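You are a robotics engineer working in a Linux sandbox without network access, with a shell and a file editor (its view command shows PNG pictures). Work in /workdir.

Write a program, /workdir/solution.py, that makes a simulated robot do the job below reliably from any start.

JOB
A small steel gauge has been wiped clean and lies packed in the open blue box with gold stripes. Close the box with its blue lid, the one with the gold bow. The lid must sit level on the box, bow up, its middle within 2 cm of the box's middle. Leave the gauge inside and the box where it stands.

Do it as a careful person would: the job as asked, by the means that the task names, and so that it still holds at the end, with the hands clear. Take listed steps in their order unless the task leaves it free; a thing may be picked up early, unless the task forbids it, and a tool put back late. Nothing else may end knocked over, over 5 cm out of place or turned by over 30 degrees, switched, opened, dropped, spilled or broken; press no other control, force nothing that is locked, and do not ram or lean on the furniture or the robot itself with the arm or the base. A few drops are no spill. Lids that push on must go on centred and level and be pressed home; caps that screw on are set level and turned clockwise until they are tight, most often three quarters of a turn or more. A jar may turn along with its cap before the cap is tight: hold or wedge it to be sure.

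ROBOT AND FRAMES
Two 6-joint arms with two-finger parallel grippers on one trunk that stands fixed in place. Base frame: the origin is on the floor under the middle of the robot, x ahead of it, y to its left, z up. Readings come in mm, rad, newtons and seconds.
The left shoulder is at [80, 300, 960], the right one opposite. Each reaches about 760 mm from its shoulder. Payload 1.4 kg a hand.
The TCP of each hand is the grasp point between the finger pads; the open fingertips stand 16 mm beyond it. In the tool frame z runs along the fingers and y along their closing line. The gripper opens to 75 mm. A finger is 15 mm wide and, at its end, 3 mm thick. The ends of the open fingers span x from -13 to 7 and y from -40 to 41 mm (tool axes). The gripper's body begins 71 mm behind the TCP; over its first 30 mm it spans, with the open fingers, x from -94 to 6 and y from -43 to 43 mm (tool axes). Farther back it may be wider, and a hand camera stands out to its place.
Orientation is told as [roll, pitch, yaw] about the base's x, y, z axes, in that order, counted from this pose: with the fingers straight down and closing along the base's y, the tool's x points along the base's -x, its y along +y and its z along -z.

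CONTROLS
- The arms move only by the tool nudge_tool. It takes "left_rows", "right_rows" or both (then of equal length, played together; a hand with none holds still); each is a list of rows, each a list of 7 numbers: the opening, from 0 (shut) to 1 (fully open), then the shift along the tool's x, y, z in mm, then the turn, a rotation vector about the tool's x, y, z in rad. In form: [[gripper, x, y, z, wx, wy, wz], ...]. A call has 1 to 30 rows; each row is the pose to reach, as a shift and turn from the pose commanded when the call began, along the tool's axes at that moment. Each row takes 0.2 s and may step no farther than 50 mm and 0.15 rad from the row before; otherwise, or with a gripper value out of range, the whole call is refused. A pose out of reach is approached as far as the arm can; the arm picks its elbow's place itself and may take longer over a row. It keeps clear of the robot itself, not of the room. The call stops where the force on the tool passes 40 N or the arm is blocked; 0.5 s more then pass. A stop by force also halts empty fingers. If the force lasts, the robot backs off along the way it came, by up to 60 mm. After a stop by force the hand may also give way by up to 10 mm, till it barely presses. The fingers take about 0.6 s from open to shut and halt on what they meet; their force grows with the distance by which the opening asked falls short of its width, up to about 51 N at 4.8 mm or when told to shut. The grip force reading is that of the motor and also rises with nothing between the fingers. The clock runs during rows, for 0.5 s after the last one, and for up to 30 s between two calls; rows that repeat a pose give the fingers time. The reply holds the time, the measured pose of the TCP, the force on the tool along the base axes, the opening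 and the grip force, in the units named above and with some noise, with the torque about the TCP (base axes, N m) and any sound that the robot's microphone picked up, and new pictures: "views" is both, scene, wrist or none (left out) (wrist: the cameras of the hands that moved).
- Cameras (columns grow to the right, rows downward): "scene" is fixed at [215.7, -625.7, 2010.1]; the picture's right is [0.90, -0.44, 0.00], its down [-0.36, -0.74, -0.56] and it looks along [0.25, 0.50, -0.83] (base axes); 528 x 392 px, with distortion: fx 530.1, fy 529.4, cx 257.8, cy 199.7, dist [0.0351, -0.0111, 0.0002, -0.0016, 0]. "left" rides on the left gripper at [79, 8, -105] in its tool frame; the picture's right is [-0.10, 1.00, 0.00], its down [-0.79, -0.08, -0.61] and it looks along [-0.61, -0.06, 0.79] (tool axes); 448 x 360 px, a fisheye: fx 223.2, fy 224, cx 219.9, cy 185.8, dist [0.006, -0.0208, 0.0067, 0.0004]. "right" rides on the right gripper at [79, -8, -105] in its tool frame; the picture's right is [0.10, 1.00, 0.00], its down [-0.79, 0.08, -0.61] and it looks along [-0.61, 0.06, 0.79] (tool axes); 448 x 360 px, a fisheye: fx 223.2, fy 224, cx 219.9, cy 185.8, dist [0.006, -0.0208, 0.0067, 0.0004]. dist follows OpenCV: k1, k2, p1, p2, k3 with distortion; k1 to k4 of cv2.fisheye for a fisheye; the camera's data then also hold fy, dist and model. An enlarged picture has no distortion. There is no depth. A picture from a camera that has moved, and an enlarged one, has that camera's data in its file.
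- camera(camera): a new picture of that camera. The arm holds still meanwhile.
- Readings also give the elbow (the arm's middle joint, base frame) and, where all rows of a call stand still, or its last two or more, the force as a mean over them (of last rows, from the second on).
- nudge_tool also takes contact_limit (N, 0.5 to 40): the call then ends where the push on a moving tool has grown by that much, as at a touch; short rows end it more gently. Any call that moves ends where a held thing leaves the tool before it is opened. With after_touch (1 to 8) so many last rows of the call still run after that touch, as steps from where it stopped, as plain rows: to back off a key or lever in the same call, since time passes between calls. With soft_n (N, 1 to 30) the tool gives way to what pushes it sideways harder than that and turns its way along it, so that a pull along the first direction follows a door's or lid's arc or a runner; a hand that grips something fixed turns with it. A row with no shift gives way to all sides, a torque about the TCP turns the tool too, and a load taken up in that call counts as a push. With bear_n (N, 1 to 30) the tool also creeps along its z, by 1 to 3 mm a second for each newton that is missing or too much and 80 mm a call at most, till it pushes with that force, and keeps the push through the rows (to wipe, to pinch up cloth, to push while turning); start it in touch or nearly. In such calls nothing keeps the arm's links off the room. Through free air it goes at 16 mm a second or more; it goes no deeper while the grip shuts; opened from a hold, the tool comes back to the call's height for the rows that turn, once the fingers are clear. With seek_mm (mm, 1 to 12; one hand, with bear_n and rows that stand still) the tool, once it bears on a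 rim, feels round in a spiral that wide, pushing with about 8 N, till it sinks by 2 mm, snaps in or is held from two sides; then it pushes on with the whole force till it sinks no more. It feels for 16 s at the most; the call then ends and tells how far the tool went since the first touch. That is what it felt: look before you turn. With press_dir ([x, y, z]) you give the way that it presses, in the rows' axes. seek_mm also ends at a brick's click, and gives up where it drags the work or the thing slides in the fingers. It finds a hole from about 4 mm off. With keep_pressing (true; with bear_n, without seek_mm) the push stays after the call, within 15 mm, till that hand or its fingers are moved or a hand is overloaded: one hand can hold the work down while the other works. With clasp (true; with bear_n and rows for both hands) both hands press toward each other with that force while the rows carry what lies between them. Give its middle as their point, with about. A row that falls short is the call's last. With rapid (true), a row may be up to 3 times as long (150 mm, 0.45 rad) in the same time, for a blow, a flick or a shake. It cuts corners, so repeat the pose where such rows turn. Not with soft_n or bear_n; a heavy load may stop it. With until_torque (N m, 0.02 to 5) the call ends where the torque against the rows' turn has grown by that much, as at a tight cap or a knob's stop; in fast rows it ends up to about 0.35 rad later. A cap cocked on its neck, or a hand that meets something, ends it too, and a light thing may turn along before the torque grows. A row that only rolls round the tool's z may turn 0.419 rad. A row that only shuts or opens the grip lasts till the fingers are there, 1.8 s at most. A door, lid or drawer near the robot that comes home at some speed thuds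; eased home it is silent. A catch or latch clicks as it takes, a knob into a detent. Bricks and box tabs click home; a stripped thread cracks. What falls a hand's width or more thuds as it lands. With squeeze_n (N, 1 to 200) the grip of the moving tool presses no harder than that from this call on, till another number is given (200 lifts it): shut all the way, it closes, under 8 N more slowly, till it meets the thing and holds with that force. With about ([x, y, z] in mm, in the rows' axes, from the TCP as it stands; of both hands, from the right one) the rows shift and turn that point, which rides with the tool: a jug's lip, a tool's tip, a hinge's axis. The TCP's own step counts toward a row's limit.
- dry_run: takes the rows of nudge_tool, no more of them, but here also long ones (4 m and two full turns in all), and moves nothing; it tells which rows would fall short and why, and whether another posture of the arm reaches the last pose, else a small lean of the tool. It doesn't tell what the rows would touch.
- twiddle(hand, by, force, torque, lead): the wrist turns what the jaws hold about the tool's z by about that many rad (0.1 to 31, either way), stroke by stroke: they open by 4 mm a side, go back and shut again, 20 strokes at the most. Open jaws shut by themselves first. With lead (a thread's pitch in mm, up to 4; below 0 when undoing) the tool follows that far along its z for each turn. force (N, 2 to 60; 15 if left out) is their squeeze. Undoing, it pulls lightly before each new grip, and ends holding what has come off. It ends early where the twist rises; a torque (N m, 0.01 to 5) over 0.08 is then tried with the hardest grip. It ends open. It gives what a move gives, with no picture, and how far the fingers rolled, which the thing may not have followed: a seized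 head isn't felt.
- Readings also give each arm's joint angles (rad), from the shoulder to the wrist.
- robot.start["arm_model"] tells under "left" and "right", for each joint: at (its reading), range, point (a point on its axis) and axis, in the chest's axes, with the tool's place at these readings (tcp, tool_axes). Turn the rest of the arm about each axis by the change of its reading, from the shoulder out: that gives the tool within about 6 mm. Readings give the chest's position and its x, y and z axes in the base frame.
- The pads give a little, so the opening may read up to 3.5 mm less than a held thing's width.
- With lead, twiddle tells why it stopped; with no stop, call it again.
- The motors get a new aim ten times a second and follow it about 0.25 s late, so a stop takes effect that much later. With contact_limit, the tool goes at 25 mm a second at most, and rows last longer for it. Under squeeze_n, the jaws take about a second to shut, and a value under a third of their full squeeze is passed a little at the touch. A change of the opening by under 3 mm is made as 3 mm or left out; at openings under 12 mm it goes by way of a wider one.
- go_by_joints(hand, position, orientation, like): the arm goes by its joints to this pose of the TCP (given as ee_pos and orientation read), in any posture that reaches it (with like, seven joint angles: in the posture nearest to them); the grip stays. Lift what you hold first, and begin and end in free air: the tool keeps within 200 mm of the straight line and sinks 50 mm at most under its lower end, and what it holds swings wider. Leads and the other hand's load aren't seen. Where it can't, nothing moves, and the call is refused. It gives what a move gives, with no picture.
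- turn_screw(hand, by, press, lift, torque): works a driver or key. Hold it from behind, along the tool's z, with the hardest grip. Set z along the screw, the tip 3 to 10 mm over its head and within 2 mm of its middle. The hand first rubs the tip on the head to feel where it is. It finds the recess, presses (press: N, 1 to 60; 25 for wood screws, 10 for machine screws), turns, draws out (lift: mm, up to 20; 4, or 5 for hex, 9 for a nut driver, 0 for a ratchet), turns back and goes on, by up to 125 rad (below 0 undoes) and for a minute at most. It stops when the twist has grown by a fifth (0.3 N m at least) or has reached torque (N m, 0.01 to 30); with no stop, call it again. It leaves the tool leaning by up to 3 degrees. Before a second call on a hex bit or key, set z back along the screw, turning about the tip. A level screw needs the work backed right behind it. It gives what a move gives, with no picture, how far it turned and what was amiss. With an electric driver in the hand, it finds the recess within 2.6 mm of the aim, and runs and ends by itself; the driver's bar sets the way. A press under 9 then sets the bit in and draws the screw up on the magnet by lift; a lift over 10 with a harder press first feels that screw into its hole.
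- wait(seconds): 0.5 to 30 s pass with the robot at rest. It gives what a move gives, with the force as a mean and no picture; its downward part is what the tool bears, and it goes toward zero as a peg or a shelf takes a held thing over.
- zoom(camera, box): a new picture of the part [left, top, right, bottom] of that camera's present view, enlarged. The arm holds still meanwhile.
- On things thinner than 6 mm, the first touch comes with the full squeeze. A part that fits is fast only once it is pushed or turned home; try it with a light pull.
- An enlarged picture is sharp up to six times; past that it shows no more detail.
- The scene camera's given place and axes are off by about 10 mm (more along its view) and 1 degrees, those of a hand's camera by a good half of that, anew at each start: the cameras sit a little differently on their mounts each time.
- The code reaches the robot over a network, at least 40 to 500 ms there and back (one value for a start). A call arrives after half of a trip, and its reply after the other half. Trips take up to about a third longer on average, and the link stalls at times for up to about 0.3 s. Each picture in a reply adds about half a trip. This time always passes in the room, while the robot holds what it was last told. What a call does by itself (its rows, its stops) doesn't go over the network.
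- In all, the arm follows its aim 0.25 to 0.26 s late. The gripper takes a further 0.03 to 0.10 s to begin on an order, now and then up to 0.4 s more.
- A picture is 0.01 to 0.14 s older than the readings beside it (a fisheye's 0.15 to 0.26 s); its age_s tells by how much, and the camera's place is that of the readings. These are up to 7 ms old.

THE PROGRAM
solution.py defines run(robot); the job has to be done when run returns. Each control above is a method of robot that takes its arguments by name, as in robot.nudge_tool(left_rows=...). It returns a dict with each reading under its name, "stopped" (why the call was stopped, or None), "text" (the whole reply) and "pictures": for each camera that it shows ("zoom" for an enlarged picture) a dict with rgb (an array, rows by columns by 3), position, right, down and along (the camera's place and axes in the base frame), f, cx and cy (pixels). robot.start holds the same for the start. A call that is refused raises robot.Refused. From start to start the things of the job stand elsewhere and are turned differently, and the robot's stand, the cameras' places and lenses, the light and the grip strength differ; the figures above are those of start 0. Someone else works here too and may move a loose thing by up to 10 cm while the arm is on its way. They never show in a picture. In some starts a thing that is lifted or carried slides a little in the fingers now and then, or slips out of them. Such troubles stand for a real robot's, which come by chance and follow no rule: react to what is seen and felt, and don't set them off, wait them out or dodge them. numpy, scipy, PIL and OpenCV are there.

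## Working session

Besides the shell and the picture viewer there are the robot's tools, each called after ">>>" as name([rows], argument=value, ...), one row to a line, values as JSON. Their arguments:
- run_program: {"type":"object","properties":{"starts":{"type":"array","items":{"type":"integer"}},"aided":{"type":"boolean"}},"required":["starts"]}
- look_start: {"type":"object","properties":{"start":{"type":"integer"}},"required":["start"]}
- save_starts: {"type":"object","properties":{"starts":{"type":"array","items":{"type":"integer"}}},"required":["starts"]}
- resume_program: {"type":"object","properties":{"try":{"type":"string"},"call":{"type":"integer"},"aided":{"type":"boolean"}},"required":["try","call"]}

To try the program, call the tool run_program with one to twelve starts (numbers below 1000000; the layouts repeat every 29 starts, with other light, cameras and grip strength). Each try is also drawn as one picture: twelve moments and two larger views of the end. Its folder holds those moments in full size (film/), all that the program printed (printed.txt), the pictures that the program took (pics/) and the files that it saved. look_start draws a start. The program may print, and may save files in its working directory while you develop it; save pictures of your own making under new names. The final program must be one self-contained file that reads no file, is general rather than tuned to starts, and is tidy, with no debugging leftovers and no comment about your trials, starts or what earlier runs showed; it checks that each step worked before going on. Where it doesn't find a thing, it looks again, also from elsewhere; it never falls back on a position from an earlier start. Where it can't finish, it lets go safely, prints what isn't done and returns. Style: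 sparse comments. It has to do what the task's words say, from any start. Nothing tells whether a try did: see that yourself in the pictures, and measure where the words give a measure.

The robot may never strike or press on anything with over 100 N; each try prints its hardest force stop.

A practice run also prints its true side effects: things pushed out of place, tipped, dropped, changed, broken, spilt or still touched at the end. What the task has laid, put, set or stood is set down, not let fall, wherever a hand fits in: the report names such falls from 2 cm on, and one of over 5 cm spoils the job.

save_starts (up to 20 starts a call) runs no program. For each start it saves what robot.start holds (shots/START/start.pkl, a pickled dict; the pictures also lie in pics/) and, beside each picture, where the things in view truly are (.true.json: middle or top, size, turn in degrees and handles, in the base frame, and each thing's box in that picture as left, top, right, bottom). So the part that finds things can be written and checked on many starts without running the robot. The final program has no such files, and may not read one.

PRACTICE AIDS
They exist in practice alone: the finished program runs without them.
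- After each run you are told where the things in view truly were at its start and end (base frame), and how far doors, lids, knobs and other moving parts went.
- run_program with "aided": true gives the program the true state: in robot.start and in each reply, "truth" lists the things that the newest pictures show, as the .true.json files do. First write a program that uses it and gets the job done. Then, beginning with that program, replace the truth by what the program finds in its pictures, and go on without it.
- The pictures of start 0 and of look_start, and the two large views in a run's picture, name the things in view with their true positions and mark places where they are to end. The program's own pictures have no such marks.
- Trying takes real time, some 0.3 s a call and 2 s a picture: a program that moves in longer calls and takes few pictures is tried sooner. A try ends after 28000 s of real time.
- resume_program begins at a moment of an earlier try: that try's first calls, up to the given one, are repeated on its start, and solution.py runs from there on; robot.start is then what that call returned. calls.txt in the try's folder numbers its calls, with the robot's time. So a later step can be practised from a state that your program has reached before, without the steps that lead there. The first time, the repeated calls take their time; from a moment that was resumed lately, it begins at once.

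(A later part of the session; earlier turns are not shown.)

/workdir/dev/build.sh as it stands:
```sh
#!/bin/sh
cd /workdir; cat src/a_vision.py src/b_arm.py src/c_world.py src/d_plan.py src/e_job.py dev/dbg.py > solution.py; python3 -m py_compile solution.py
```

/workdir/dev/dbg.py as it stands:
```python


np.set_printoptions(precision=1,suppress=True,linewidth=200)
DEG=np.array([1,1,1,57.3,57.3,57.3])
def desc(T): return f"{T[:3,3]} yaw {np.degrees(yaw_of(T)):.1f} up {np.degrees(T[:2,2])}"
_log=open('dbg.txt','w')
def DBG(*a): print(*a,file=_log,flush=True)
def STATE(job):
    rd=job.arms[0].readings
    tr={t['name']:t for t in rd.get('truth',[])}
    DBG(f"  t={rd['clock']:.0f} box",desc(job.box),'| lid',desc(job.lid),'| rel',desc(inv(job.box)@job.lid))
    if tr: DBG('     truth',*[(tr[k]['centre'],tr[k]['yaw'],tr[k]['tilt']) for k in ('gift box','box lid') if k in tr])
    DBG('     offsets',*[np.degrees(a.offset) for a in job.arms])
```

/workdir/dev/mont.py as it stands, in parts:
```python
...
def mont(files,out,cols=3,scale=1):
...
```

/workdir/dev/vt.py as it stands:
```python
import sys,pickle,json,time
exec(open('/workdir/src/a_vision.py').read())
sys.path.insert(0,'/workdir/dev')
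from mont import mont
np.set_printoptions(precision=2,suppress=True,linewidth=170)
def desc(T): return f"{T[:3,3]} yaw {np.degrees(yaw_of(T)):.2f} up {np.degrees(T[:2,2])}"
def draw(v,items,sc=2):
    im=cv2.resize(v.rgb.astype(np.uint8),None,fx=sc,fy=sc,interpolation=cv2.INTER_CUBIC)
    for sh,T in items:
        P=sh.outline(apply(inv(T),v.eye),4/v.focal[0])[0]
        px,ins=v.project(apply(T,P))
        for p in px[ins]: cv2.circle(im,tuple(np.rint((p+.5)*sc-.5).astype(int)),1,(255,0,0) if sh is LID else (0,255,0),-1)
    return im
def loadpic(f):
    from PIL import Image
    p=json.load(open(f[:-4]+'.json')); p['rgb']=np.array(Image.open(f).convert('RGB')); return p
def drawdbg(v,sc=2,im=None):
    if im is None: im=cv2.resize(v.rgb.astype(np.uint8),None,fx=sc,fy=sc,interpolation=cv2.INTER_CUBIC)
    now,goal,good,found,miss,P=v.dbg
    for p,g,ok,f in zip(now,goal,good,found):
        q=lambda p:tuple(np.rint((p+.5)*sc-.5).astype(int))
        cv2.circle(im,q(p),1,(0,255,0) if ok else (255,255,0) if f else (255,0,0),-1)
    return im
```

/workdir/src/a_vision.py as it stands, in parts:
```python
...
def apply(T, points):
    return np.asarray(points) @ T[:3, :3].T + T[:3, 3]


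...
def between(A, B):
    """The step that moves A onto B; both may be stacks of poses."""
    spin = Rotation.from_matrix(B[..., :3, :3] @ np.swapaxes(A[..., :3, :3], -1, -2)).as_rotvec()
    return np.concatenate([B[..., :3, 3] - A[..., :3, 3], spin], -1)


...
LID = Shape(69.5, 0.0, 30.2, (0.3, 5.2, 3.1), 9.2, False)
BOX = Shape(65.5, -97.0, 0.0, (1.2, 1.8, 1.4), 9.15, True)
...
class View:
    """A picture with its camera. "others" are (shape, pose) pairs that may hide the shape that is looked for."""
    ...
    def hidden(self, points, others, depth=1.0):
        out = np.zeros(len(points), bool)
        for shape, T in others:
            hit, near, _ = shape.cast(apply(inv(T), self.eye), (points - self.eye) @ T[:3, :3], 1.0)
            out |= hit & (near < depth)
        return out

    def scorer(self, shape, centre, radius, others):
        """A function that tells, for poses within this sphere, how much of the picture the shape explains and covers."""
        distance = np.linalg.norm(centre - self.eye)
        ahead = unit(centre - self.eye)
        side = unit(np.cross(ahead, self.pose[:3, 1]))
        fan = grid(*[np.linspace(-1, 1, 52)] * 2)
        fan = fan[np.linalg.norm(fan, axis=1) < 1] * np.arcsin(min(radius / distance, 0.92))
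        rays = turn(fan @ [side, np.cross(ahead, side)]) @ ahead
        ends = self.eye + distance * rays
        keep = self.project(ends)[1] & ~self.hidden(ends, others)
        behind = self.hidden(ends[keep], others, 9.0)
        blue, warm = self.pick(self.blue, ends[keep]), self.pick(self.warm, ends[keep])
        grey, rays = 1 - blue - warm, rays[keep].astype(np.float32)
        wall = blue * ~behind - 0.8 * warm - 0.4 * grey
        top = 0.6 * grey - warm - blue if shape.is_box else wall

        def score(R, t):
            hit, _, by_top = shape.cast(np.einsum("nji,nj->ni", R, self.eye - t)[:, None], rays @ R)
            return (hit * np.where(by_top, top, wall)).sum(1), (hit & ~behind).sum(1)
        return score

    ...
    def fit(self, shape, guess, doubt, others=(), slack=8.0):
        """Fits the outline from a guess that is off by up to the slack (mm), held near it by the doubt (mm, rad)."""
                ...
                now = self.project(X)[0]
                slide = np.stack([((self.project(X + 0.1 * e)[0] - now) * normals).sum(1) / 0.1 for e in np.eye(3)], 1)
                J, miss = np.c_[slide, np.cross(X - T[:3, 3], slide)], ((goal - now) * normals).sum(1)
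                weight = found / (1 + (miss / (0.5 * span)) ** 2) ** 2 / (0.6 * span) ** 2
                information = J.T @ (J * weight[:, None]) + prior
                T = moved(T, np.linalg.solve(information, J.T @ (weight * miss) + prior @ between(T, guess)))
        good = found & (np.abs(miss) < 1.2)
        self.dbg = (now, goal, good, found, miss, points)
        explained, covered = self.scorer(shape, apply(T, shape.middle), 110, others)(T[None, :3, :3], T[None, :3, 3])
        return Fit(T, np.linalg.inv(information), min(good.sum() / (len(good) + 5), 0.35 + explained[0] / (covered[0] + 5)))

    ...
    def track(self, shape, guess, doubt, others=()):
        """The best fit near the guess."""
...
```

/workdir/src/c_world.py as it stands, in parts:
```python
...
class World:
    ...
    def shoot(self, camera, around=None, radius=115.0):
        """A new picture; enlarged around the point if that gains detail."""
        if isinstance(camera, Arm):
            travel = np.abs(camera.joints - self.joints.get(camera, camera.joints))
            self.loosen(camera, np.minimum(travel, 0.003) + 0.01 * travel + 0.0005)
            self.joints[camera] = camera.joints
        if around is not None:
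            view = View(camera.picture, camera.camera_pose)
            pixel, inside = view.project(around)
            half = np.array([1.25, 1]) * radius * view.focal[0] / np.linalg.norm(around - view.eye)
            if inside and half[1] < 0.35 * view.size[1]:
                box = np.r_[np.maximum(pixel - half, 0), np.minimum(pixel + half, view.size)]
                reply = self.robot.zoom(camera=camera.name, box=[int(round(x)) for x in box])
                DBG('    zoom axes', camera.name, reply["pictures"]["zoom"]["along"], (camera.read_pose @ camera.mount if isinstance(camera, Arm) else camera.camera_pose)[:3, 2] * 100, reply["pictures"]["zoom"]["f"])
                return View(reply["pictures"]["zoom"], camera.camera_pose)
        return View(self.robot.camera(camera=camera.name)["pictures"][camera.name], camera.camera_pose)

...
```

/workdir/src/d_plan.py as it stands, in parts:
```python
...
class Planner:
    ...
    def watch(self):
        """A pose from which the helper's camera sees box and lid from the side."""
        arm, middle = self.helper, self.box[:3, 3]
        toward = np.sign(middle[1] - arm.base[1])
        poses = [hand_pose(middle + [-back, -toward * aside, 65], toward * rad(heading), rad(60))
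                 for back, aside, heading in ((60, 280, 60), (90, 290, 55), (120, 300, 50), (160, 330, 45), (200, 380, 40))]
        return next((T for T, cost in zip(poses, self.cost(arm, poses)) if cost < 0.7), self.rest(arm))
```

View /workdir/runs/010_start0/film.png

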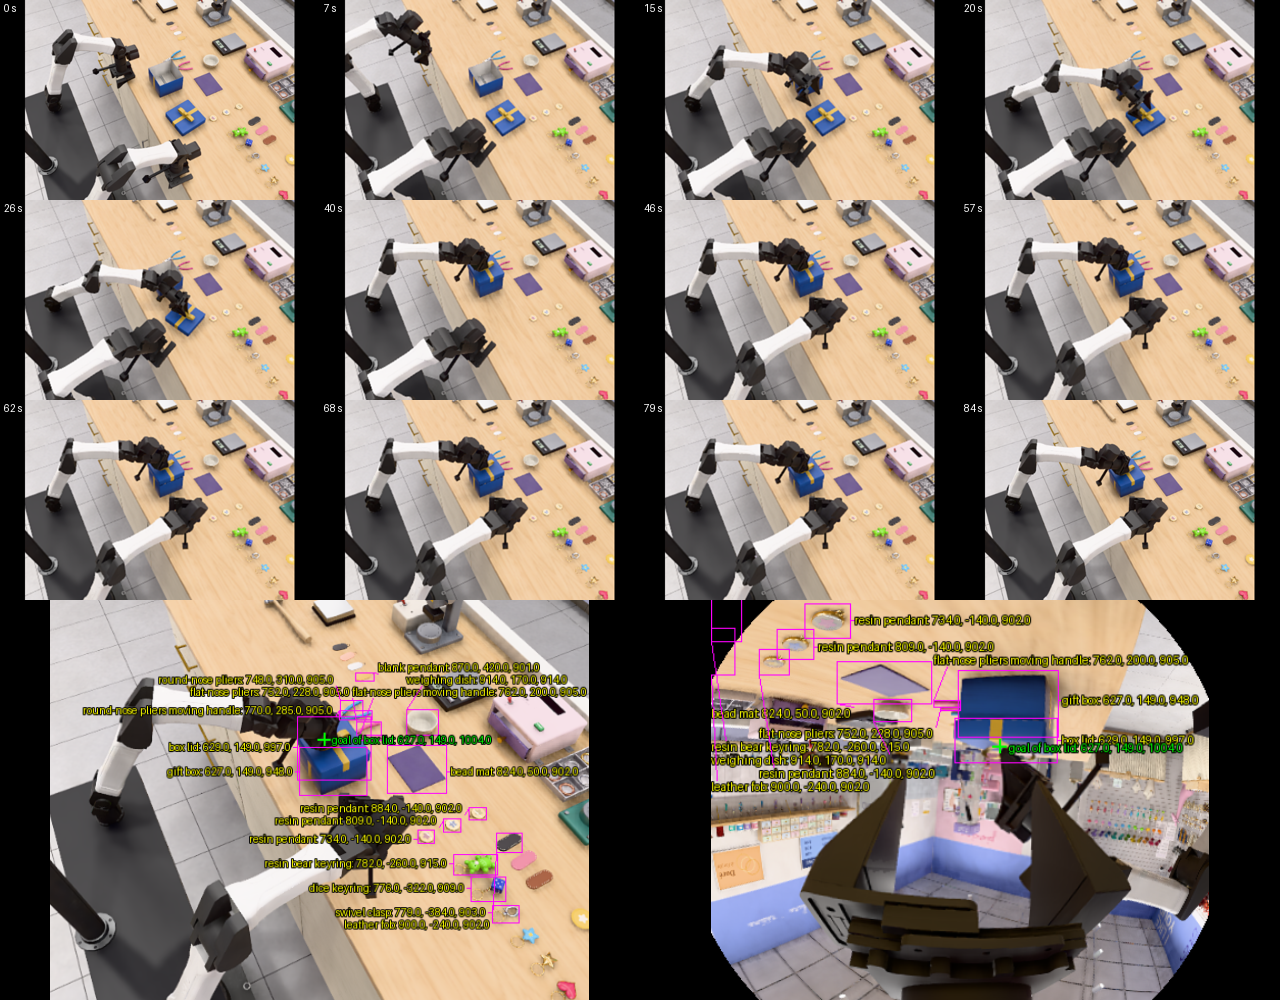

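```bash
cd /workdir; ls runs/010_start0/pics/*.png | tr '\n' ' '; cd runs/010_start0/pics; python3 /workdir/dev/mont.py 3 1 $(ls *.png | tail -7); cp /workdir/dev/m.png /workdir/dev/m1.png 2>/dev/null; ls /workdir/dev/m.png; cat /workdir/dev/mont.py
```

```text
runs/010_start0/pics/000_left.png runs/010_start0/pics/000_right.png runs/010_start0/pics/000_scene.png runs/010_start0/pics/004_scene.png runs/010_start0/pics/005_left.png runs/010_start0/pics/006_right.png runs/010_start0/pics/009_left.png runs/010_start0/pics/011_left.png runs/010_start0/pics/014_left.png runs/010_start0/pics/018_left.png runs/010_start0/pics/020_left.png runs/010_start0/pics/023_left.png runs/010_start0/pics/024_zoom.png runs/010_start0/pics/025_zoom.png runs/010_start0/pics/029_left.png runs/010_start0/pics/030_zoom.png runs/010_start0/pics/031_zoom.png runs/010_start0/pics/040_left.png runs/010_start0/pics/041_zoom.png runs/010_start0/pics/042_zoom.png runs/010_start0/pics/051_left.png runs/010_start0/pics/052_zoom.png runs/010_start0/pics/054_zoom.png runs/010_start0/pics/057_left.png runs/010_start0/pics/058_zoom.png runs/010_start0/pics/060_zoom.png runs/010_start0/pics/062_left.png runs/010_start0/pics/063_zoom.png runs/010_start0/pics/065_zoom.png runs/010_start0/pics/067_left.png /workdir/dev/m.png
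import sys,numpy as np
from PIL import Image, ImageDraw
def mont(files,out,cols=3,scale=1):
    ims=[Image.open(f).convert('RGB') if isinstance(f,str) else Image.fromarray(f) for f in files]
    W=max(i.width for i in ims);H=max(i.height for i in ims)
    rows=(len(ims)+cols-1)//cols
    M=Image.new('RGB',(W*cols,H*rows))
    for k,(i,f) in enumerate(zip(ims,files)):
        if isinstance(f,str): ImageDraw.Draw(i).text((3,3),f.split('/')[-1],fill=(255,0,255))
        M.paste(i,(W*(k%cols),H*(k//cols)))
    if scale!=1: M=M.resize((int(M.width*scale),int(M.height*scale)),Image.LANCZOS)
    M.save(out)
if __name__=='__main__':
    mont(sys.argv[3:],'dev/m.png',int(sys.argv[1]),float(sys.argv[2]))Traceback (most recent call last):
  File "/workdir/dev/mont.py", line 14, in <module>
    mont(sys.argv[3:],'dev/m.png',int(sys.argv[1]),float(sys.argv[2]))
    ~~~~^^^^^^^^^^^^^^^^^^^^^^^^^^^^^^^^^^^^^^^^^^^^^^^^^^^^^^^^^^^^^^
  File "/workdir/dev/mont.py", line 12, in mont
    M.save(out)
    ~~~~~~^^^^^
    fp = builtins.open(filename, "w+b")
FileNotFoundError: [Errno 2] No such file or directory: 'dev/m.png'
```

View /workdir/dev/m.png

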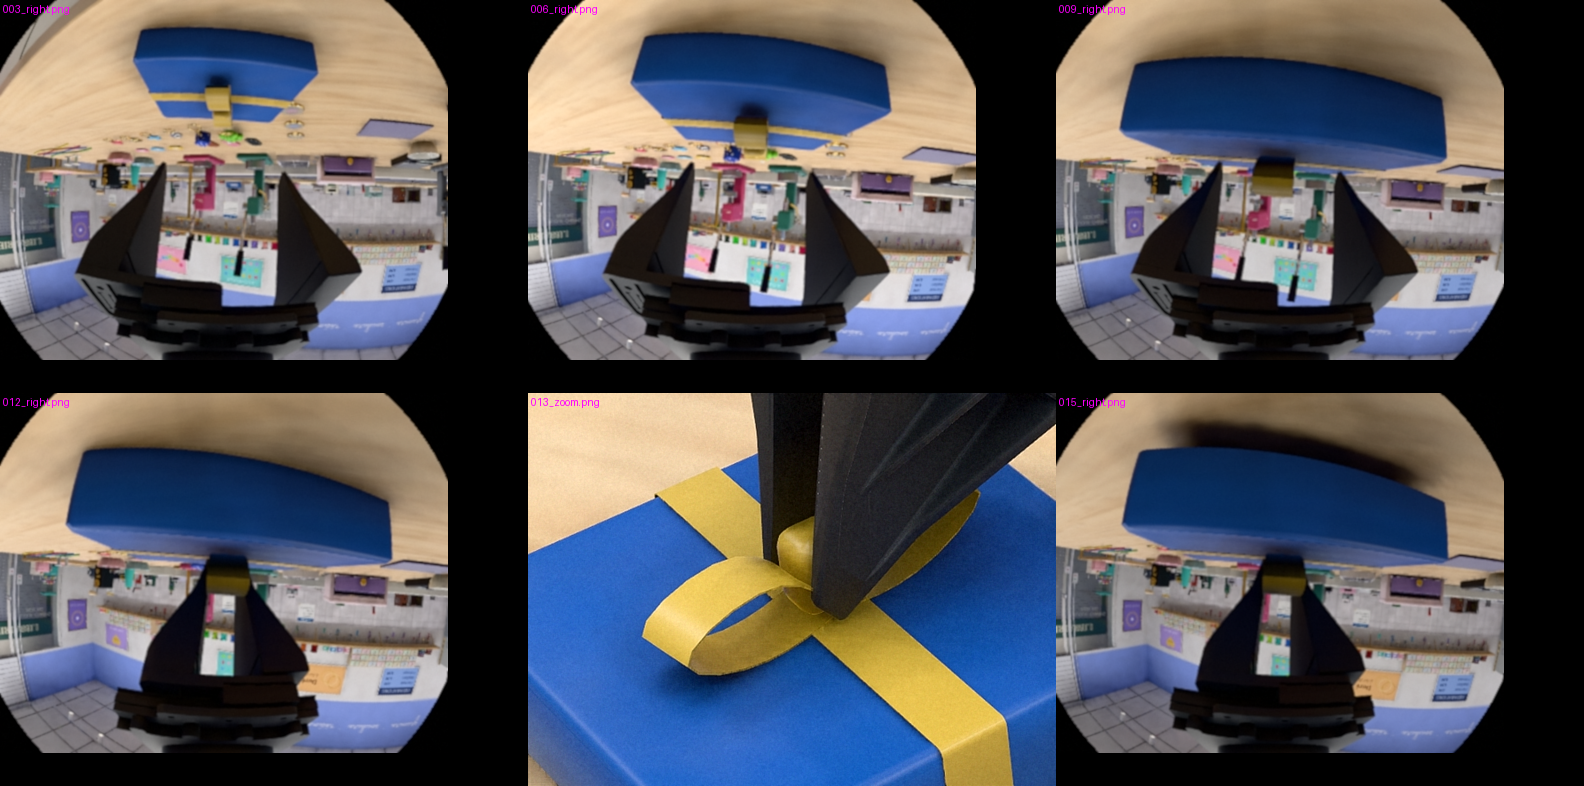

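```bash
cd /workdir; sed -i "s#'dev/m.png'#'/workdir/dev/m.png'#" dev/mont.py; cd runs/010_start0/pics; python3 /workdir/dev/mont.py 3 1 023_left.png 024_zoom.png 025_zoom.png 057_left.png 058_zoom.png 060_zoom.png 062_left.png 063_zoom.png 067_left.png; cat 058_zoom.json; cat 057_left.json
```

```text
{"position": [512.2, -249.5, 1049.5], "right": [-0.8953, 0.4279, -0.1243], "down": [-0.177, -0.0855, 0.9805], "along": [0.4089, 0.8998, 0.1523], "f": 523.0, "cx": 62.9, "cy": 420.4, "age_s": 0.187}{"position": [489.9, 149.2, 1042.2], "right": [-0.0152, 0.9966, 0.0801], "down": [-0.1024, -0.0813, 0.9914], "along": [0.9946, 0.0068, 0.1033], "f": 223.2, "cx": 219.9, "cy": 185.8, "fy": 224.0, "dist": [0.006, -0.0208, 0.0067, 0.0004], "model": "fisheye", "age_s": 0.209}
```

View /workdir/dev/m.png

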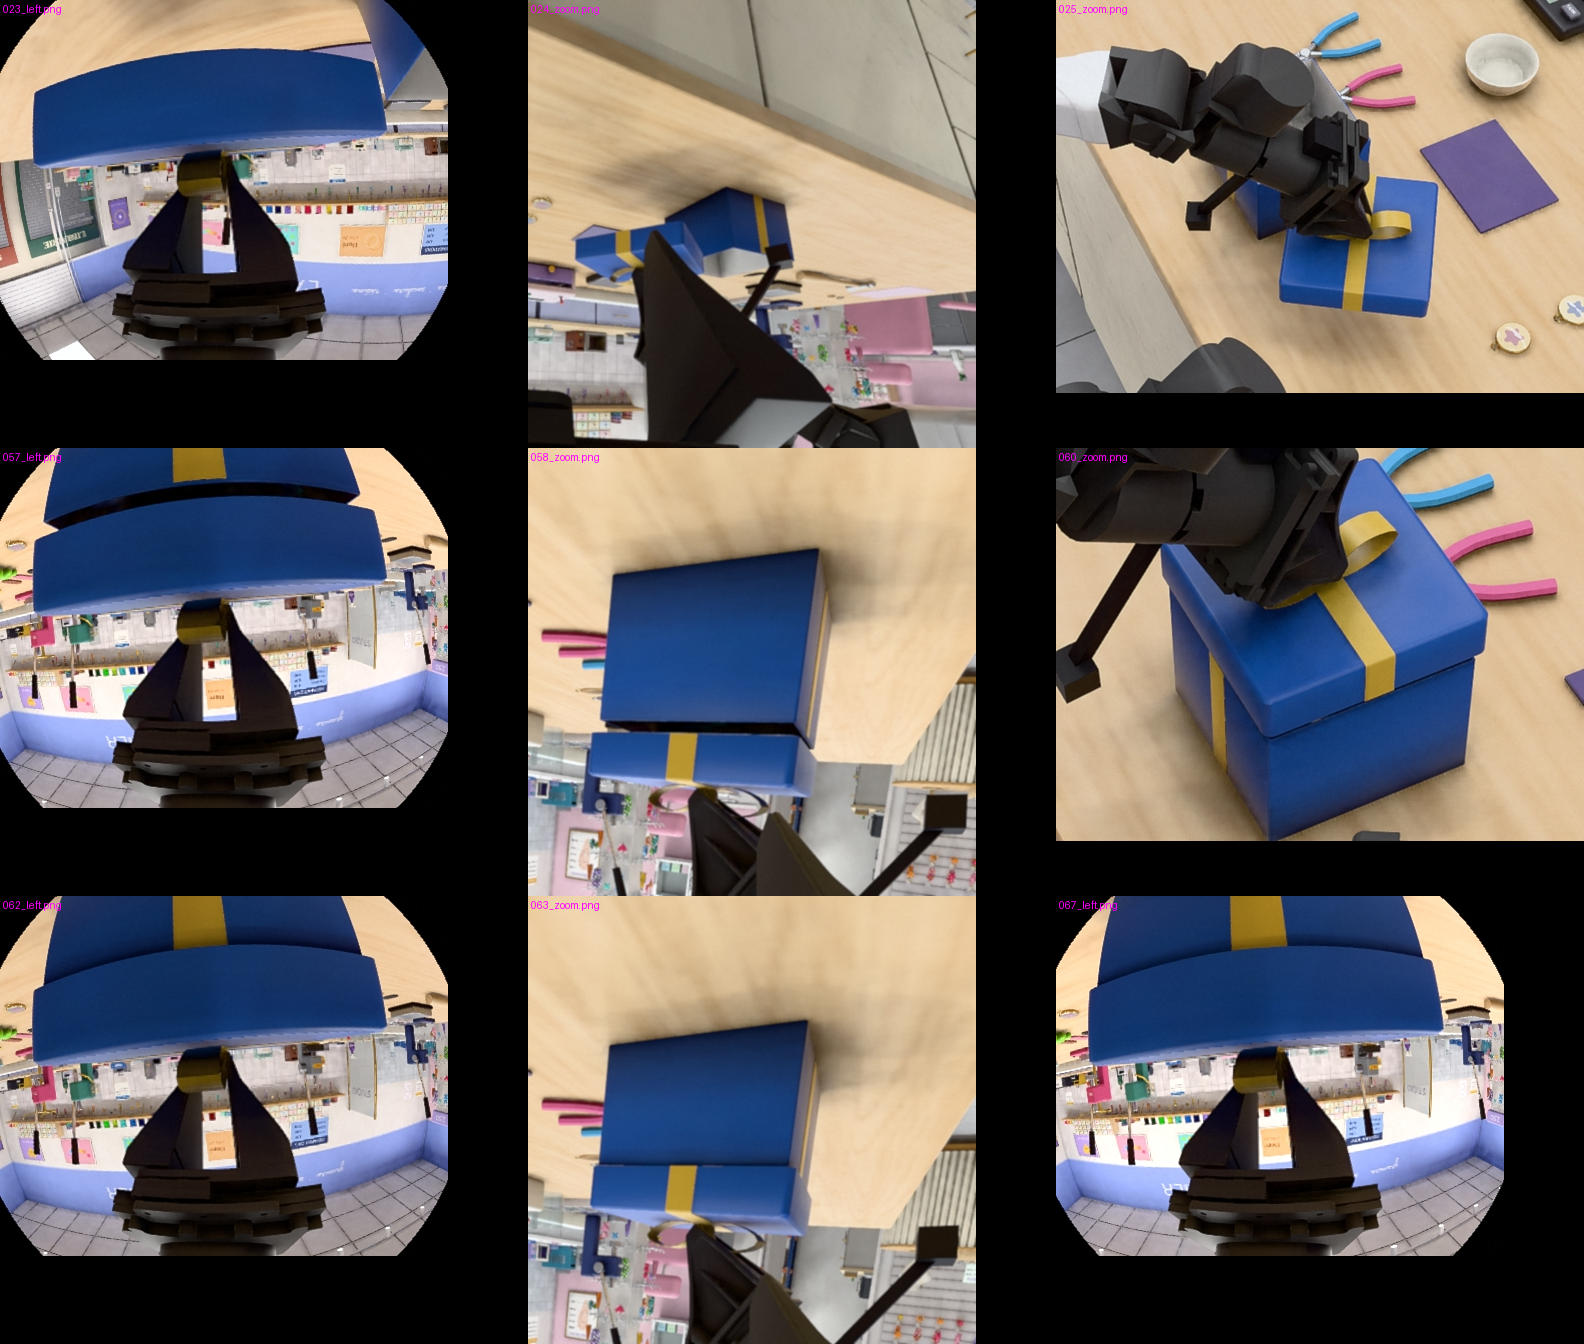

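```bash
cd /workdir; cat >> dev/dbg.py <<'E'
import pickle as _pk
_rec=open('rec.pkl','wb')
_init,_track,_find=View.__init__,View.track,View.find
def _i(self,picture,pose=None):
    _init(self,picture,pose); self.pic={k:v for k,v in picture.items()}
_n=[0]
def _t(self,shape,guess,doubt,others=(),*a,**k):
    f=_track(self,shape,guess,doubt,others,*a,**k)
    _pk.dump(dict(pic=self.pic,pose=self.pose,box=shape.is_box,guess=guess,doubt=doubt,others=[(s.is_box,T) for s,T in others],fit=tuple(f),n=_n[0]),_rec); _rec.flush()
    _log.write(f'#{_n[0]}'); _n[0]+=1
    return f
View.__init__,View.track=_i,_t
E
python3 - <<'E'
s=open('/workdir/src/c_world.py').read()
i=s.index("                DBG('    zoom axes'"); j=s.index('\n',i)+1
s=s[:i]+s[j:]
open('/workdir/src/c_world.py','w').write(s)
s=open('/workdir/src/a_vision.py').read()
s=s.replace('''        behind = self.hidden(ends[keep], others, 9.0)
''','''        behind = self.hidden(ends[keep], others, 9.0)
''')
s=s.replace('''        wall = blue * ~behind - 0.8 * warm - 0.4 * grey
        top = 0.6 * grey - warm - blue if shape.is_box else wall
''','''        wall = blue * np.where(behind, shared, 1) - 0.8 * warm - 0.4 * grey
        top = 0.6 * grey - warm - blue if shape.is_box else wall
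''')
s=s.replace('''    def scorer(self, shape, centre, radius, others):''','''    def scorer(self, shape, centre, radius, others, shared=0.0):''')
s=s.replace("(hit & ~behind).sum(1)","hit.sum(1)")
s=s.replace("self.scorer(shape, apply(T, shape.middle), 110, others)(T","self.scorer(shape, apply(T, shape.middle), 110, others, 1.0)(T")
open('/workdir/src/a_vision.py','w').write(s)
s=open('/workdir/src/d_plan.py').read()
s=s.replace("middle + [-back, -toward * aside, 65]","middle + [-back, -toward * aside, 35]")
open('/workdir/src/d_plan.py','w').write(s)
E
dev/build.sh
```

```text
(no output)
```

>>> run_program(starts=[3,6], aided=true)

```text
start 3: the program crashed; ended at 64 s after 43 calls; force stops 0; side effects: gift box lid is still touched; picture: runs/011_start3/film.png
truly, at the start (base frame, mm): box lid middle [550.0, -87.0, 926.0], turned -73.0 degrees; gift box middle [610.0, 200.0, 948.0], turned 90.0 degrees; lobe gauge middle [599.0, 200.0, 907.0], turned 90.0 degrees; flat-nose pliers moving handle middle [748.0, 250.0, 905.0], turned to 5.0 degrees (shut 0.0, open 30.0); resin pendant middle [720.0, -90.0, 902.0], turned 90.0 degrees; swivel clasp middle [779.0, -334.0, 903.0], turned 84.0 degrees; dice keyring middle [776.0, -272.0, 909.0], turned 83.0 degrees; flower charm middle [779.0, -396.0, 904.0], turned 89.0 degrees; resin bear keyring middle [782.0, -210.0, 915.0], turned 83.0 degrees; composing table bead cupboard door middle [474.0, 375.0, 485.0], turned to 0.0 degrees (shut 0.0, open 105.0); composing table cord cupboard door middle [474.0, -175.0, 485.0], turned to 0.0 degrees (shut 0.0, open 105.0); star charm middle [779.0, -458.0, 904.0], turned 99.0 degrees
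truly, at the end (base frame, mm): box lid middle [612.0, 200.0, 997.0], turned 0.0 degrees; gift box middle [611.0, 200.0, 948.0], turned 90.0 degrees; flat-nose pliers moving handle middle [748.0, 250.0, 905.0], turned to 5.0 degrees (shut 0.0, open 30.0); flat-nose pliers middle [738.0, 278.0, 905.0], turned 170.0 degrees; resin pendant middle [720.0, -90.0, 902.0], turned 90.0 degrees; bead mat middle [810.0, 100.0, 902.0], turned 90.0 degrees; resin pendant middle [795.0, -90.0, 902.0], turned 90.0 degrees; resin bear keyring middle [782.0, -210.0, 915.0], turned 83.0 degrees; weighing dish middle [900.0, 220.0, 914.0], turned 90.0 degrees; dice keyring middle [776.0, -272.0, 909.0], turned 83.0 degrees; resin pendant middle [870.0, -90.0, 902.0], turned 90.0 degrees; swivel clasp middle [779.0, -334.0, 903.0], turned 84.0 degrees; leather fob middle [900.0, -190.0, 902.0], turned -175.0 degrees; leather fob middle [900.0, -245.0, 902.0], turned -173.0 degrees; flower charm middle [779.0, -396.0, 904.0], turned 89.0 degrees; leather fob middle [900.0, -300.0, 902.0], turned -178.0 degrees
truly, parts that move: flat-nose pliers moving handle turns from 0 (shut) to 30 (open) degrees: 5 at the start, 5 to 5 on the way, 5 at the end; composing table bead cupboard door turns from 0 (shut) to 105 (open) degrees: 0 at the start, 0 to 0 on the way, 0 at the end; composing table cord cupboard door turns from 0 (shut) to 105 (open) degrees: 0 at the start, 0 to 0 on the way, 0 at the end; round-nose pliers moving handle turns from 0 (shut) to 30 (open) degrees: 5 at the start, 5 to 5 on the way, 5 at the end
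Traceback (most recent call last):
  File "solution.py", line 942, in run
    job.put_on()
    ~~~~~~~~~~^^
  File "solution.py", line 925, in put_on
    self.measure()
    ~~~~~~~~~~~~^^
  File "solution.py", line 892, in measure
    seen = world.follow(arm, self.check_hold(), BOX)
                             ~~~~~~~~~~~~~~~^^
  File "solution.py", line 883, in check_hold
    raise Trouble("the lid is not in the hand")
<run_path>.Trouble: the lid is not in the hand

start 6: the program crashed; ended at 71 s after 63 calls; force stops 0; side effects: none; picture: runs/011_start6/film.png
truly, at the start (base frame, mm): box lid middle [549.0, -118.0, 926.0], turned -29.0 degrees; gift box middle [555.0, 150.0, 948.0], turned 90.0 degrees; lobe gauge middle [544.0, 150.0, 907.0], turned 90.0 degrees; round-nose pliers middle [679.0, 310.0, 905.0], turned -175.0 degrees; round-nose pliers moving handle middle [701.0, 285.0, 905.0], turned to 5.0 degrees (shut 0.0, open 30.0); resin pendant middle [665.0, -140.0, 902.0], turned 90.0 degrees; flat-nose pliers middle [683.0, 228.0, 905.0], turned 170.0 degrees; flat-nose pliers moving handle middle [693.0, 200.0, 905.0], turned to 5.0 degrees (shut 0.0, open 30.0); resin pendant middle [740.0, -140.0, 902.0], turned 90.0 degrees; dice keyring middle [776.0, -322.0, 909.0], turned 83.0 degrees; swivel clasp middle [779.0, -384.0, 903.0], turned 84.0 degrees; resin bear keyring middle [782.0, -260.0, 915.0], turned 83.0 degrees; composing table bead cupboard door middle [474.0, 325.0, 485.0], turned to 0.0 degrees (shut 0.0, open 105.0); composing table cord cupboard door middle [474.0, -225.0, 485.0], turned to 0.0 degrees (shut 0.0, open 105.0); flower charm middle [779.0, -446.0, 904.0], turned 89.0 degrees; bead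 mat middle [755.0, 50.0, 902.0], turned 90.0 degrees
truly, at the end (base frame, mm): box lid middle [558.0, 150.0, 997.0], turned 1.0 degrees; gift box middle [557.0, 151.0, 948.0], turned 90.0 degrees; resin pendant middle [665.0, -140.0, 902.0], turned 90.0 degrees; resin pendant middle [740.0, -140.0, 902.0], turned 90.0 degrees; flat-nose pliers moving handle middle [693.0, 200.0, 905.0], turned to 5.0 degrees (shut 0.0, open 30.0); flat-nose pliers middle [683.0, 228.0, 905.0], turned 170.0 degrees; round-nose pliers moving handle middle [701.0, 285.0, 905.0], turned to 5.0 degrees (shut 0.0, open 30.0); round-nose pliers middle [679.0, 310.0, 905.0], turned -175.0 degrees; bead mat middle [755.0, 50.0, 902.0], turned 90.0 degrees; resin pendant middle [815.0, -140.0, 902.0], turned 90.0 degrees; resin bear keyring middle [782.0, -260.0, 915.0], turned 83.0 degrees; dice keyring middle [776.0, -322.0, 909.0], turned 83.0 degrees; weighing dish middle [845.0, 170.0, 914.0], turned 90.0 degrees; swivel clasp middle [779.0, -384.0, 903.0], turned 84.0 degrees; leather fob middle [900.0, -240.0, 902.0], turned -175.0 degrees
truly, parts that move: round-nose pliers moving handle turns from 0 (shut) to 30 (open) degrees: 5 at the start, 5 to 5 on the way, 5 at the end; flat-nose pliers moving handle turns from 0 (shut) to 30 (open) degrees: 5 at the start, 5 to 5 on the way, 5 at the end; composing table bead cupboard door turns from 0 (shut) to 105 (open) degrees: 0 at the start, 0 to 0 on the way, 0 at the end; composing table cord cupboard door turns from 0 (shut) to 105 (open) degrees: 0 at the start, 0 to 0 on the way, 0 at the end; bead scale tare key slides from 0 (shut) to 3 (open) mm: -0 at the start, -0 to -0 on the way, -0 at the end
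Traceback (most recent call last):
  File "solution.py", line 943, in run
    job.survey()
    ~~~~~~~~~~^^
  File "solution.py", line 845, in survey
    raise Trouble("box and lid are not both in sight")
<run_path>.Trouble: box and lid are not both in sight
```

```bash
cd /workdir; for s in 3 6; do grep -v -e offsets -e home runs/011_start$s/dbg.txt | cut -c1-170 | sed -n '/carry/,$p'; echo =========; done
cat > dev/rp.py <<'E'
from vt import *
def load(run):
    out=[]; f=open(f'/workdir/runs/{run}/rec.pkl','rb')
    while True:
        try: out.append(pickle.load(f))
        except EOFError: return out
def args(r):
    v=View(r['pic'],r['pose']); sh=BOX if r['box'] else LID
    return v,sh,r['guess'],r['doubt'],[(BOX if b else LID,T) for b,T in r['others']]
DEG=np.array([1,1,1,57.3,57.3,57.3])
def show(r,sc=1.5):
    v,sh,g,d,o=args(r); f=v.track(sh,g,d,o)
    try:
        v.fit(sh,f.pose,d,o,2.0); im=drawdbg(v,sc)
    except AttributeError: im=draw(v,[(sh,g)],sc)
    cv2.putText(im,f"#{r['n']} {'box' if r['box'] else 'lid'} {f.support:.2f}",(5,20),0,.6,(255,0,255),2)
    print(r['n'],'box' if r['box'] else 'lid',f'{f.support:.2f} (was {r["fit"][2]:.2f})',between(g,f.pose)*DEG,np.sqrt(np.diag(f.cov))*DEG)
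    return im
if __name__=='__main__':
    ims=[]
    for a in sys.argv[1:]:
        if '_' in a: R=load(a)
        else: ims.append(show(R[int(a)]))
    mont(ims,'/workdir/dev/m.png',min(3,len(ims)),1 if len(ims)<3 else .85)
E
```

```text
carry 0.0 ['[ 553.5  -75.7 1014.9] yaw -74.3 up [ 0. -0.]', '[ 618.9  200.8 1014.9] yaw -0.0 up [-0. -0.]']
#9    see left lid 0.82 chi 0 [-0.  -0.1  0.1 -0.1  0.   0.1] [0.2 0.2 0.1 0.1 0.1 0.3]
  grasp [-6.7 -0.9 49. ] [  9.4 -59.7  -3.1] 17.1
#10    miss left box 0.00
#11    see right box 0.82 chi 0 [ 0.6  1.1  0.3 -0.  -0.1 -0.4] [2.9 4.6 2.4 1.  0.9 1. ]
#12    see right lid 0.74 chi 1 [-2.4 -3.6 -0.2  0.   0.6 -0.4] [2.7 1.9 1.2 0.6 0.6 0.7]
#13    see scene box 0.88 chi 0 [-0.6 -0.9 -1.7  0.4 -0.3 -0. ] [0.9 0.9 2.3 0.7 0.7 0.3]
#14    see scene lid 0.74 chi 1 [-1.6 -2.5 -0.2  0.2 -0.   0. ] [1.3 2.1 1.7 0.4 0.5 0.4]
  t=31 box [617.9 201.6 996.9] yaw -0.0 up [-0. -0.] | lid [ 550.6  -79.4 1002.3] yaw -74.6 up [ 1.1 -0.9] | rel [ -67.1 -281.1    5.5] yaw -74.6 up [ 1.2 -0.9]
     truth ([610.0, 200.0, 948.0], 90.0, 0) ([544.0, -81.0, 1028.0], -74.0, 2)
#15    see left lid 0.84 chi 0 [-0.4 -0.   0.  -0.  -0.1  0.3] [0.2 0.2 0.1 0.1 0.1 0.3]
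  grasp [-6.4 -1.  49. ] [  9.  -59.7  -2.9] 17.1
#16    miss left box 0.42
#17    see right box 0.64 chi 65 [ 3.7 -1.6 10.   1.1 -0.6 -6.5] [0.6 1.6 0.8 0.7 0.2 0.3]
#18    see right lid 0.71 chi 17 [-4.2 -9.4 10.   0.5 -1.   2.3] [0.4 1.3 0.1 0.1 0.2 0.2]
#19    see scene box 0.82 chi 1 [-0.8 -0.3  0.  -0.  -0.  -0.1] [0.4 0.4 0.9 0.2 0.2 0.1]
#20    see scene lid 0.81 chi 26 [ 2.4 -0.  -0.4 -0.3 -0.2 -1.9] [0.3 0.3 0.4 0.2 0.2 0.1]
  t=41 box [619.1 204.  996.4] yaw 0.0 up [-0.  0.] | lid [ 619.3  202.5 1014.2] yaw 0.0 up [-0.4  0.4] | rel [ 0.2 -1.5 17.9] yaw -0.0 up [-0.3  0.4]
     truth ([610.0, 200.0, 948.0], 90.0, 0) ([609.0, 198.0, 1040.0], 0.0, 0)
  align [-0.2  1.5 -9.9  0.4  0.3  0. ]
#21    see left lid 0.83 chi 0 [-0.2 -0.   0.2 -0.1 -0.1 -0. ] [0.2 0.2 0.1 0.1 0.1 0.3]
  grasp [-6.4 -1.  48.9] [  8.8 -59.6  -2.6] 17.1
#22    see left box 0.68 chi 1 [ 0.5  1.   1.4 -0.3  0.1  0.4] [0.4 0.2 2.2 0.2 1.8 0.3]
#23    see right box 0.72 chi 15 [ 4.2  2.2  1.3 -0.4  0.2 -1.7] [0.5 1.  0.6 0.5 0.2 0.6]
#24    see right lid 0.75 chi 10 [-1.7 -0.4 -1.  -0.1  0.4  1. ] [0.4 1.4 0.3 0.3 0.1 0.2]
#25    see scene box 0.79 chi 29 [-2.  -0.4  3.5 -0.2  0.2 -0.3] [0.6 0.6 1.5 0.6 0.6 0.2]
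#26    see scene lid 0.77 chi 18 [ 2.   1.3 -0.4 -0.1 -0.3 -0.5] [0.3 0.3 0.4 0.2 0.2 0.1]
  t=46 box [620.9 207.6 996.8] yaw 0.4 up [-0.   0.1] | lid [ 619.3  207.1 1005. ] yaw 0.4 up [0.1 0.1] | rel [-1.6 -0.6  8.2] yaw -0.1 up [0.1 0. ]
     truth ([610.0, 200.0, 948.0], 90.0, 0) ([609.0, 199.0, 1032.0], 0.0, 0)
  align [ 1.6  0.6 -0.2  0.  -0.1  0.1]
#27    see left lid 0.87 chi 0 [ 0.1 -0.3  0.2 -0.1 -0.  -0. ] [0.2 0.2 0.1 0.1 0.1 0.3]
  grasp [-6.3 -1.  48.9] [  8.6 -59.6  -2.4] 17.1
#28    see left box 0.79 chi 0 [-0.6 -0.3 -0.2 -0.1 -0.1  0. ] [0.4 0.2 2.2 0.2 1.8 0.3]
#29    see right box 0.73 chi 12 [ 2.5  2.8  0.2  0.1 -0.1 -1.8] [0.4 0.9 0.5 0.4 0.1 0.5]
#30    see right lid 0.75 chi 30 [-1.4 -0.6 -2.1 -1.   0.   0.7] [0.4 1.3 0.1 0.1 0.1 0.2]
#31    see scene box 0.78 chi 15 [-0.8  0.1  3.9  0.  -0.   0. ] [0.6 0.7 1.6 0.7 0.7 0.2]
#32    see scene lid 0.76 chi 14 [ 2.2  1.6  0.6  0.4 -0.3 -0. ] [0.3 0.3 0.4 0.2 0.2 0.1]
  t=54 box [621.1 208.8 997. ] yaw 0.5 up [0.  0.1] | lid [ 621.9  209.5 1003.4] yaw 0.6 up [-0.2  0.2] | rel [0.8 0.6 6.4] yaw 0.1 up [-0.2  0.1]
     truth ([610.0, 200.0, 948.0], 90.0, 0) ([611.0, 200.0, 1031.0], 0.0, 0)
  align [-0.8 -0.7  1.6  0.1  0.2 -0.1]
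  down 16 [0.6, -0.9, 0.9]
#33    see left lid 0.84 chi 0 [ 0.3 -0.3  0.4  0.1  0.   0. ] [0.2 0.2 0.1 0.1 0.1 0.3]
  grasp [-6.4 -0.9 48.9] [  8.4 -59.5  -2.4] 17.1
#34    see left box 0.84 chi 0 [ 0.3  0.1  0.   0.1 -0.   0.2] [0.6 0.5 9.  1.2 1.5 0.2]
#35    see right box 0.74 chi 245 [ 9.1 11.4 -0.8  2.9 -1.6 -5.9] [0.8 1.9 1.  0.9 0.3 0.5]
#36    see right lid 0.79 chi 2 [-1.7 -1.3 -0.5  0.4  0.1 -0.1] [0.4 1.1 0.3 0.3 0.1 0.2]
#37    see scene box 0.74 chi 11 [ 0.4  0.3  4.3 -0.   0.  -0.1] [0.9 0.9 1.6 0.8 0.8 0.2]
#38    see scene lid 0.69 chi 5 [ 1.6  1.6  1.  -0.  -0.4  0. ] [0.3 0.3 0.5 0.2 0.2 0.1]
  t=59 box [619.9 208.1 997. ] yaw 0.4 up [0.  0.1] | lid [620.7 208.9 986.1] yaw 0.6 up [ 0.2 -0. ] | rel [  0.8   0.8 -10.9] yaw 0.1 up [ 0.2 -0.1]
     truth ([610.0, 200.0, 948.0], 90.0, 0) ([611.0, 200.0, 1015.0], 0.0, 0)
  down 24 [0.3, 0.5, 2.4]
#39    miss left lid 0.07
=========
carry 0.0 ['[ 546.4  -57.7 1015.2] yaw -27.9 up [ 0. -0.]', '[ 552.4  153.4 1015.2] yaw 0.4 up [-0.1  0. ]']
#9    see left lid 0.86 chi 3 [-4.7  3.6 -0.8  2.6  6.9  0.6] [0.5 0.4 0.1 0.1 0.1 0.3]
  grasp [-6.5 -2.7 44.8] [  4.9 -57.5   0.7] 17.0
#10    see left box 0.65 chi 1 [-1.9  3.1 -0.9  0.1 -0.2  0.6] [11.9  6.4  4.1  1.5  2.2  3.6]
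#11    see right box 0.78 chi 1 [ 1.5  4.4 -0.7 -0.1 -0.1 -0.1] [2.8 5.2 3.1 1.1 0.8 0.8]
#12    see right lid 0.76 chi 40 [-5.6 -1.  -2.7  1.1  4.2 -0.8] [2.3 2.1 1.1 0.5 0.6 0.6]
#13    miss scene box 0.11
#14    see scene lid 0.60 chi 28 [-5.2 -9.9  9.2  0.5  3.  -0.1] [0.5 0.7 1.4 0.5 0.4 0.2]
  t=29 box [547.9 158.3 997. ] yaw 1.0 up [-0.1  0. ] | lid [ 533.2  -54.9 1007.1] yaw -28.3 up [ 8.7 -3.5] | rel [ -18.3 -212.9   10. ] yaw -29.2 up [ 8.7 -3.7]
     truth ([555.0, 150.0, 948.0], 90.0, 0) ([542.0, -63.0, 1029.0], -29.0, 12)
#15    see left lid 0.93 chi 0 [-2.3 -1.2  0.8 -0.1 -0.  -0.6] [0.2 0.2 0.1 0.1 0.1 0.3]
  grasp [-4.7 -1.1 44.4] [  5.2 -57.9   1.1] 16.7
#16    see left box 0.73 chi 3 [-4.9 -1.4 -3.3  0.7  0.9 -0.2] [0.4 0.2 2.2 0.2 1.8 0.2]
#17    see right box 0.67 chi 36 [-2.6 -9.5 10.2 -1.2 -0.3  2.7] [0.4 0.8 0.4 0.3 0.2 0.7]
#18    see right lid 0.64 chi 60 [ 4.1  3.7 -3.7  1.1  2.8 -1.8] [0.6 1.5 0.1 0.1 0.2 0.3]
#19    miss scene box 0.60
#20    see scene lid 0.60 chi 19 [-1.6 -1.1  0.5 -0.7  2.  -0.3] [0.4 0.7 0.8 0.2 0.2 0.1]
  t=37 box [547.4 160.6 997.3] yaw 1.7 up [-0.1  0.1] | lid [ 549.   159.2 1009.6] yaw 0.3 up [1.6 0.4] | rel [ 1.6 -1.4 12.3] yaw -1.3 up [1.6 0.3]
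     truth ([555.0, 151.0, 948.0], 90.0, 0) ([557.0, 149.0, 1033.0], -1.0, 4)
  align [-1.6  1.4 -4.3  0.4 -1.6  1.3]
#21    see left lid 0.94 chi 1 [-0.5 -0.1 -3.7  0.   3.1  0.2] [0.4 0.2 1.5 0.1 1.4 0.3]
  grasp [-6.4 -1.  47.3] [  5.7 -60.8   0.6] 16.7
#22    see left box 0.85 chi 2 [-0.7 -2.9 -1.4 -0.   1.  -0.5] [0.3 0.2 1.5 0.2 1.2 0.2]
#23    see right box 0.68 chi 18 [-1.8 -4.  -0.8 -1.   0.6  2.7] [0.4 0.9 0.6 0.5 0.2 0.7]
#24    see right lid 0.75 chi 33 [ 4.   4.5 -1.6  0.8 -0.5 -1.5] [0.5 1.2 0.1 0.1 0.1 0.2]
#25    miss scene box 0.51
#26    miss scene lid 0.56
  t=42 box [546.8 159.4 997.3] yaw 1.4 up [-0.1  0.1] | lid [ 550.   162.7 1001.5] yaw 1.7 up [ 2.1 -0.1] | rel [3.3 3.2 4.2] yaw 0.3 up [ 2.2 -0.2]
     truth ([555.0, 151.0, 948.0], 90.0, 0) ([556.0, 154.0, 1029.0], 1.0, 2)
  align [-3.2 -3.3  3.8 -0.2 -2.2 -0.3]
#27    see left lid 0.95 chi 1 [-0.6 -0.1  3.3 -0.  -2.5  0.5] [0.2 0.2 0.1 0.1 0.1 0.3]
  grasp [-4.9 -0.9 44.5] [  5.2 -57.9   1.1] 16.7
#28    see left box 0.92 chi 2 [ 1.1  0.1 -1.7  0.2  1.1 -0.1] [0.3 0.2 1.4 0.1 1.1 0.2]
#29    see right box 0.63 chi 25 [-1.9 -2.9 -1.1 -1.1  0.7  3. ] [0.4 0.9 0.6 0.5 0.2 0.6]
#30    see right lid 0.76 chi 73 [-0.4  3.7 -5.2 -0.5  2.1  0.8] [0.4 1.2 0.4 0.3 0.1 0.2]
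#31    miss scene box 0.52
#32    miss scene lid 0.56
  t=46 box [547.8 160.1 997.3] yaw 1.9 up [-0.1  0.1] | lid [ 546.2  159.8 1007.7] yaw 2.3 up [-2.4  0.4] | rel [-1.6 -0.3 10.4] yaw 0.4 up [-2.3  0.4]
     truth ([555.0, 151.0, 948.0], 90.0, 0) ([551.0, 151.0, 1031.0], 1.0, 1)
  align [ 1.6  0.3 -2.4  0.3  2.3 -0.4]
#33    see left lid 0.94 chi 0 [-0.2  0.   0.1 -0.   0.  -0.1] [0.2 0.2 0.1 0.1 0.1 0.3]
  grasp [-4.8 -1.  44.4] [  5.3 -57.9   1.1] 16.7
#34    see left box 0.89 chi 3 [ 1.5  2.8 -2.1  0.   0.9  0.1] [0.3 0.2 1.4 0.2 1.1 0.2]
#35    see right box 0.69 chi 11 [ 1.  -0.5 -0.4  1.  -0.4 -0.9] [0.5 1.4 0.8 0.6 0.2 0.7]
#36    see right lid 0.72 chi 100 [ 4.6  7.9 -1.4  1.9  2.5 -2.7] [0.5 1.2 0.4 0.4 0.2 0.3]
#37    miss scene box 0.55
#38    miss scene lid 0.57
  t=52 box [549.  160.3 997.3] yaw 1.7 up [-0.1  0.1] | lid [ 547.5  157.  1007.8] yaw 1.3 up [-0.6  0.2] | rel [-1.6 -3.2 10.5] yaw -0.4 up [-0.5  0.2]
     truth ([555.0, 151.0, 948.0], 90.0, 0) ([553.0, 147.0, 1031.0], 0.0, 2)
  align [ 1.5  3.2 -2.5  0.1  0.5  0.4]
#39    see left lid 0.93 chi 0 [-0.2  0.1  0.1  0.1 -0.   0.1] [0.2 0.2 0.1 0.1 0.1 0.3]
  grasp [-4.6 -1.1 44.3] [  5.3 -57.9   1. ] 16.7
#40    see left box 0.92 chi 1 [-0.2  0.  -0.7 -0.   0.8 -0. ] [0.3 0.2 1.4 0.2 1.1 0.2]
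#41    see right box 0.70 chi 3 [ 0.9  0.6  0.1  0.5 -0.3 -0.3] [0.5 1.2 0.7 0.6 0.2 0.7]
#42    see right lid 0.76 chi 56 [ 1.6  3.  -2.9  0.4  2.6 -1.3] [0.5 1.1 0.3 0.2 0.1 0.3]
#43    miss scene box 0.52
#44    miss scene lid 0.57
  t=57 box [549.1 160.2 997.3] yaw 1.7 up [-0.1  0.1] | lid [ 549.1  159.9 1005.9] yaw 1.8 up [ 0.1 -0. ] | rel [-0.1 -0.3  8.6] yaw 0.1 up [ 0.1 -0.1]
     truth ([555.0, 151.0, 948.0], 90.0, 0) ([555.0, 150.0, 1029.0], 0.0, 3)
  align [ 0.1  0.3 -0.6 -0.1 -0.1 -0.1]
  down 16 [1.6, -1.5, 1.4]
#45    see left lid 0.95 chi 0 [ 0.1 -0.1 -0.  -0.   0.   0.1] [0.2 0.2 0.1 0.1 0.1 0.3]
  grasp [-4.7 -1.  44.4] [  5.2 -57.9   1. ] 16.7
#46    see left box 0.90 chi 1 [ 0.4 -0.3 -0.   0.   0.8 -0.1] [0.4 0.3 8.8 0.6 0.9 0.2]
#47    see right box 0.67 chi 171 [ 7.6 10.7 -1.4  3.2 -1.8 -5.3] [0.8 1.9 0.9 0.8 0.3 0.5]
#48    see right lid 0.74 chi 56 [-6.1 -6.9 -5.3 -0.   2.7  1.1] [0.4 1.1 0.4 0.3 0.1 0.2]
#49    miss scene box 0.49
#50    miss scene lid 0.47
  t=61 box [549.4 160.  997.3] yaw 1.6 up [-0.1  0.1] | lid [550.  160.4 992.4] yaw 1.9 up [-0.1  0.1] | rel [ 0.7  0.4 -4.8] yaw 0.2 up [-0. -0.]
     truth ([555.0, 151.0, 948.0], 90.0, 0) ([555.0, 151.0, 1015.0], 0.0, 3)
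  down 24 [0.9, -1.6, 1.8]
#51    see left lid 0.79 chi 1 [ 0.5 -0.1 -0.1 -0.2 -0.   4.3] [0.2 0.2 0.1 0.1 0.1 0.9]
  grasp [-5.2 -0.5 44.5] [  0.8 -57.8   1.2] 16.7
#52    see left box 0.75 chi 2 [ 2.2 -0.9 -0.   0.   0.6  0.3] [0.7 0.4 9.9 0.6 0.9 0.2]
#53    see right box 0.67 chi 99 [ 9.1 10.9 -1.4  3.1 -1.9 -5.6] [0.9 2.1 1.1 1.1 0.3 0.7]
#54    see right lid 0.61 chi 62 [-6.6 -6.7 -2.2  0.9  2.8 -2. ] [0.4 1.4 0.1 0.1 0.1 0.2]
#55    miss scene box 0.43
#56    miss scene lid 0.40
  t=64 box [550.1 159.5 997.2] yaw 1.9 up [-0.1  0.1] | lid [552.6 159.2 974.4] yaw 6.3 up [-1.3  0.5] | rel [  2.5  -0.3 -22.8] yaw 4.3 up [-1.3  0.5]
     truth ([557.0, 151.0, 948.0], 90.0, 0) ([558.0, 151.0, 999.0], 0.0, 2)
survey
#57    miss scene lid 0.33
#58    miss left lid 0.50
#59    miss right lid 0.20
    search scene lid 0.00 [600.   0. 900.] yaw 0.0 up [0. 0.]
    search left lid 0.00 [600.   0. 900.] yaw 0.0 up [0. 0.]
    search right lid 0.00 [600.   0. 900.] yaw 0.0 up [0. 0.]
#60    miss scene box 0.39
#61    miss left box 0.43
#62    see right box 0.61 chi 2 [-0.3 -3.9  1.2  0.1  0.1  0.7] [1.1 2.2 1.1 0.9 0.4 1.3]
=========
```

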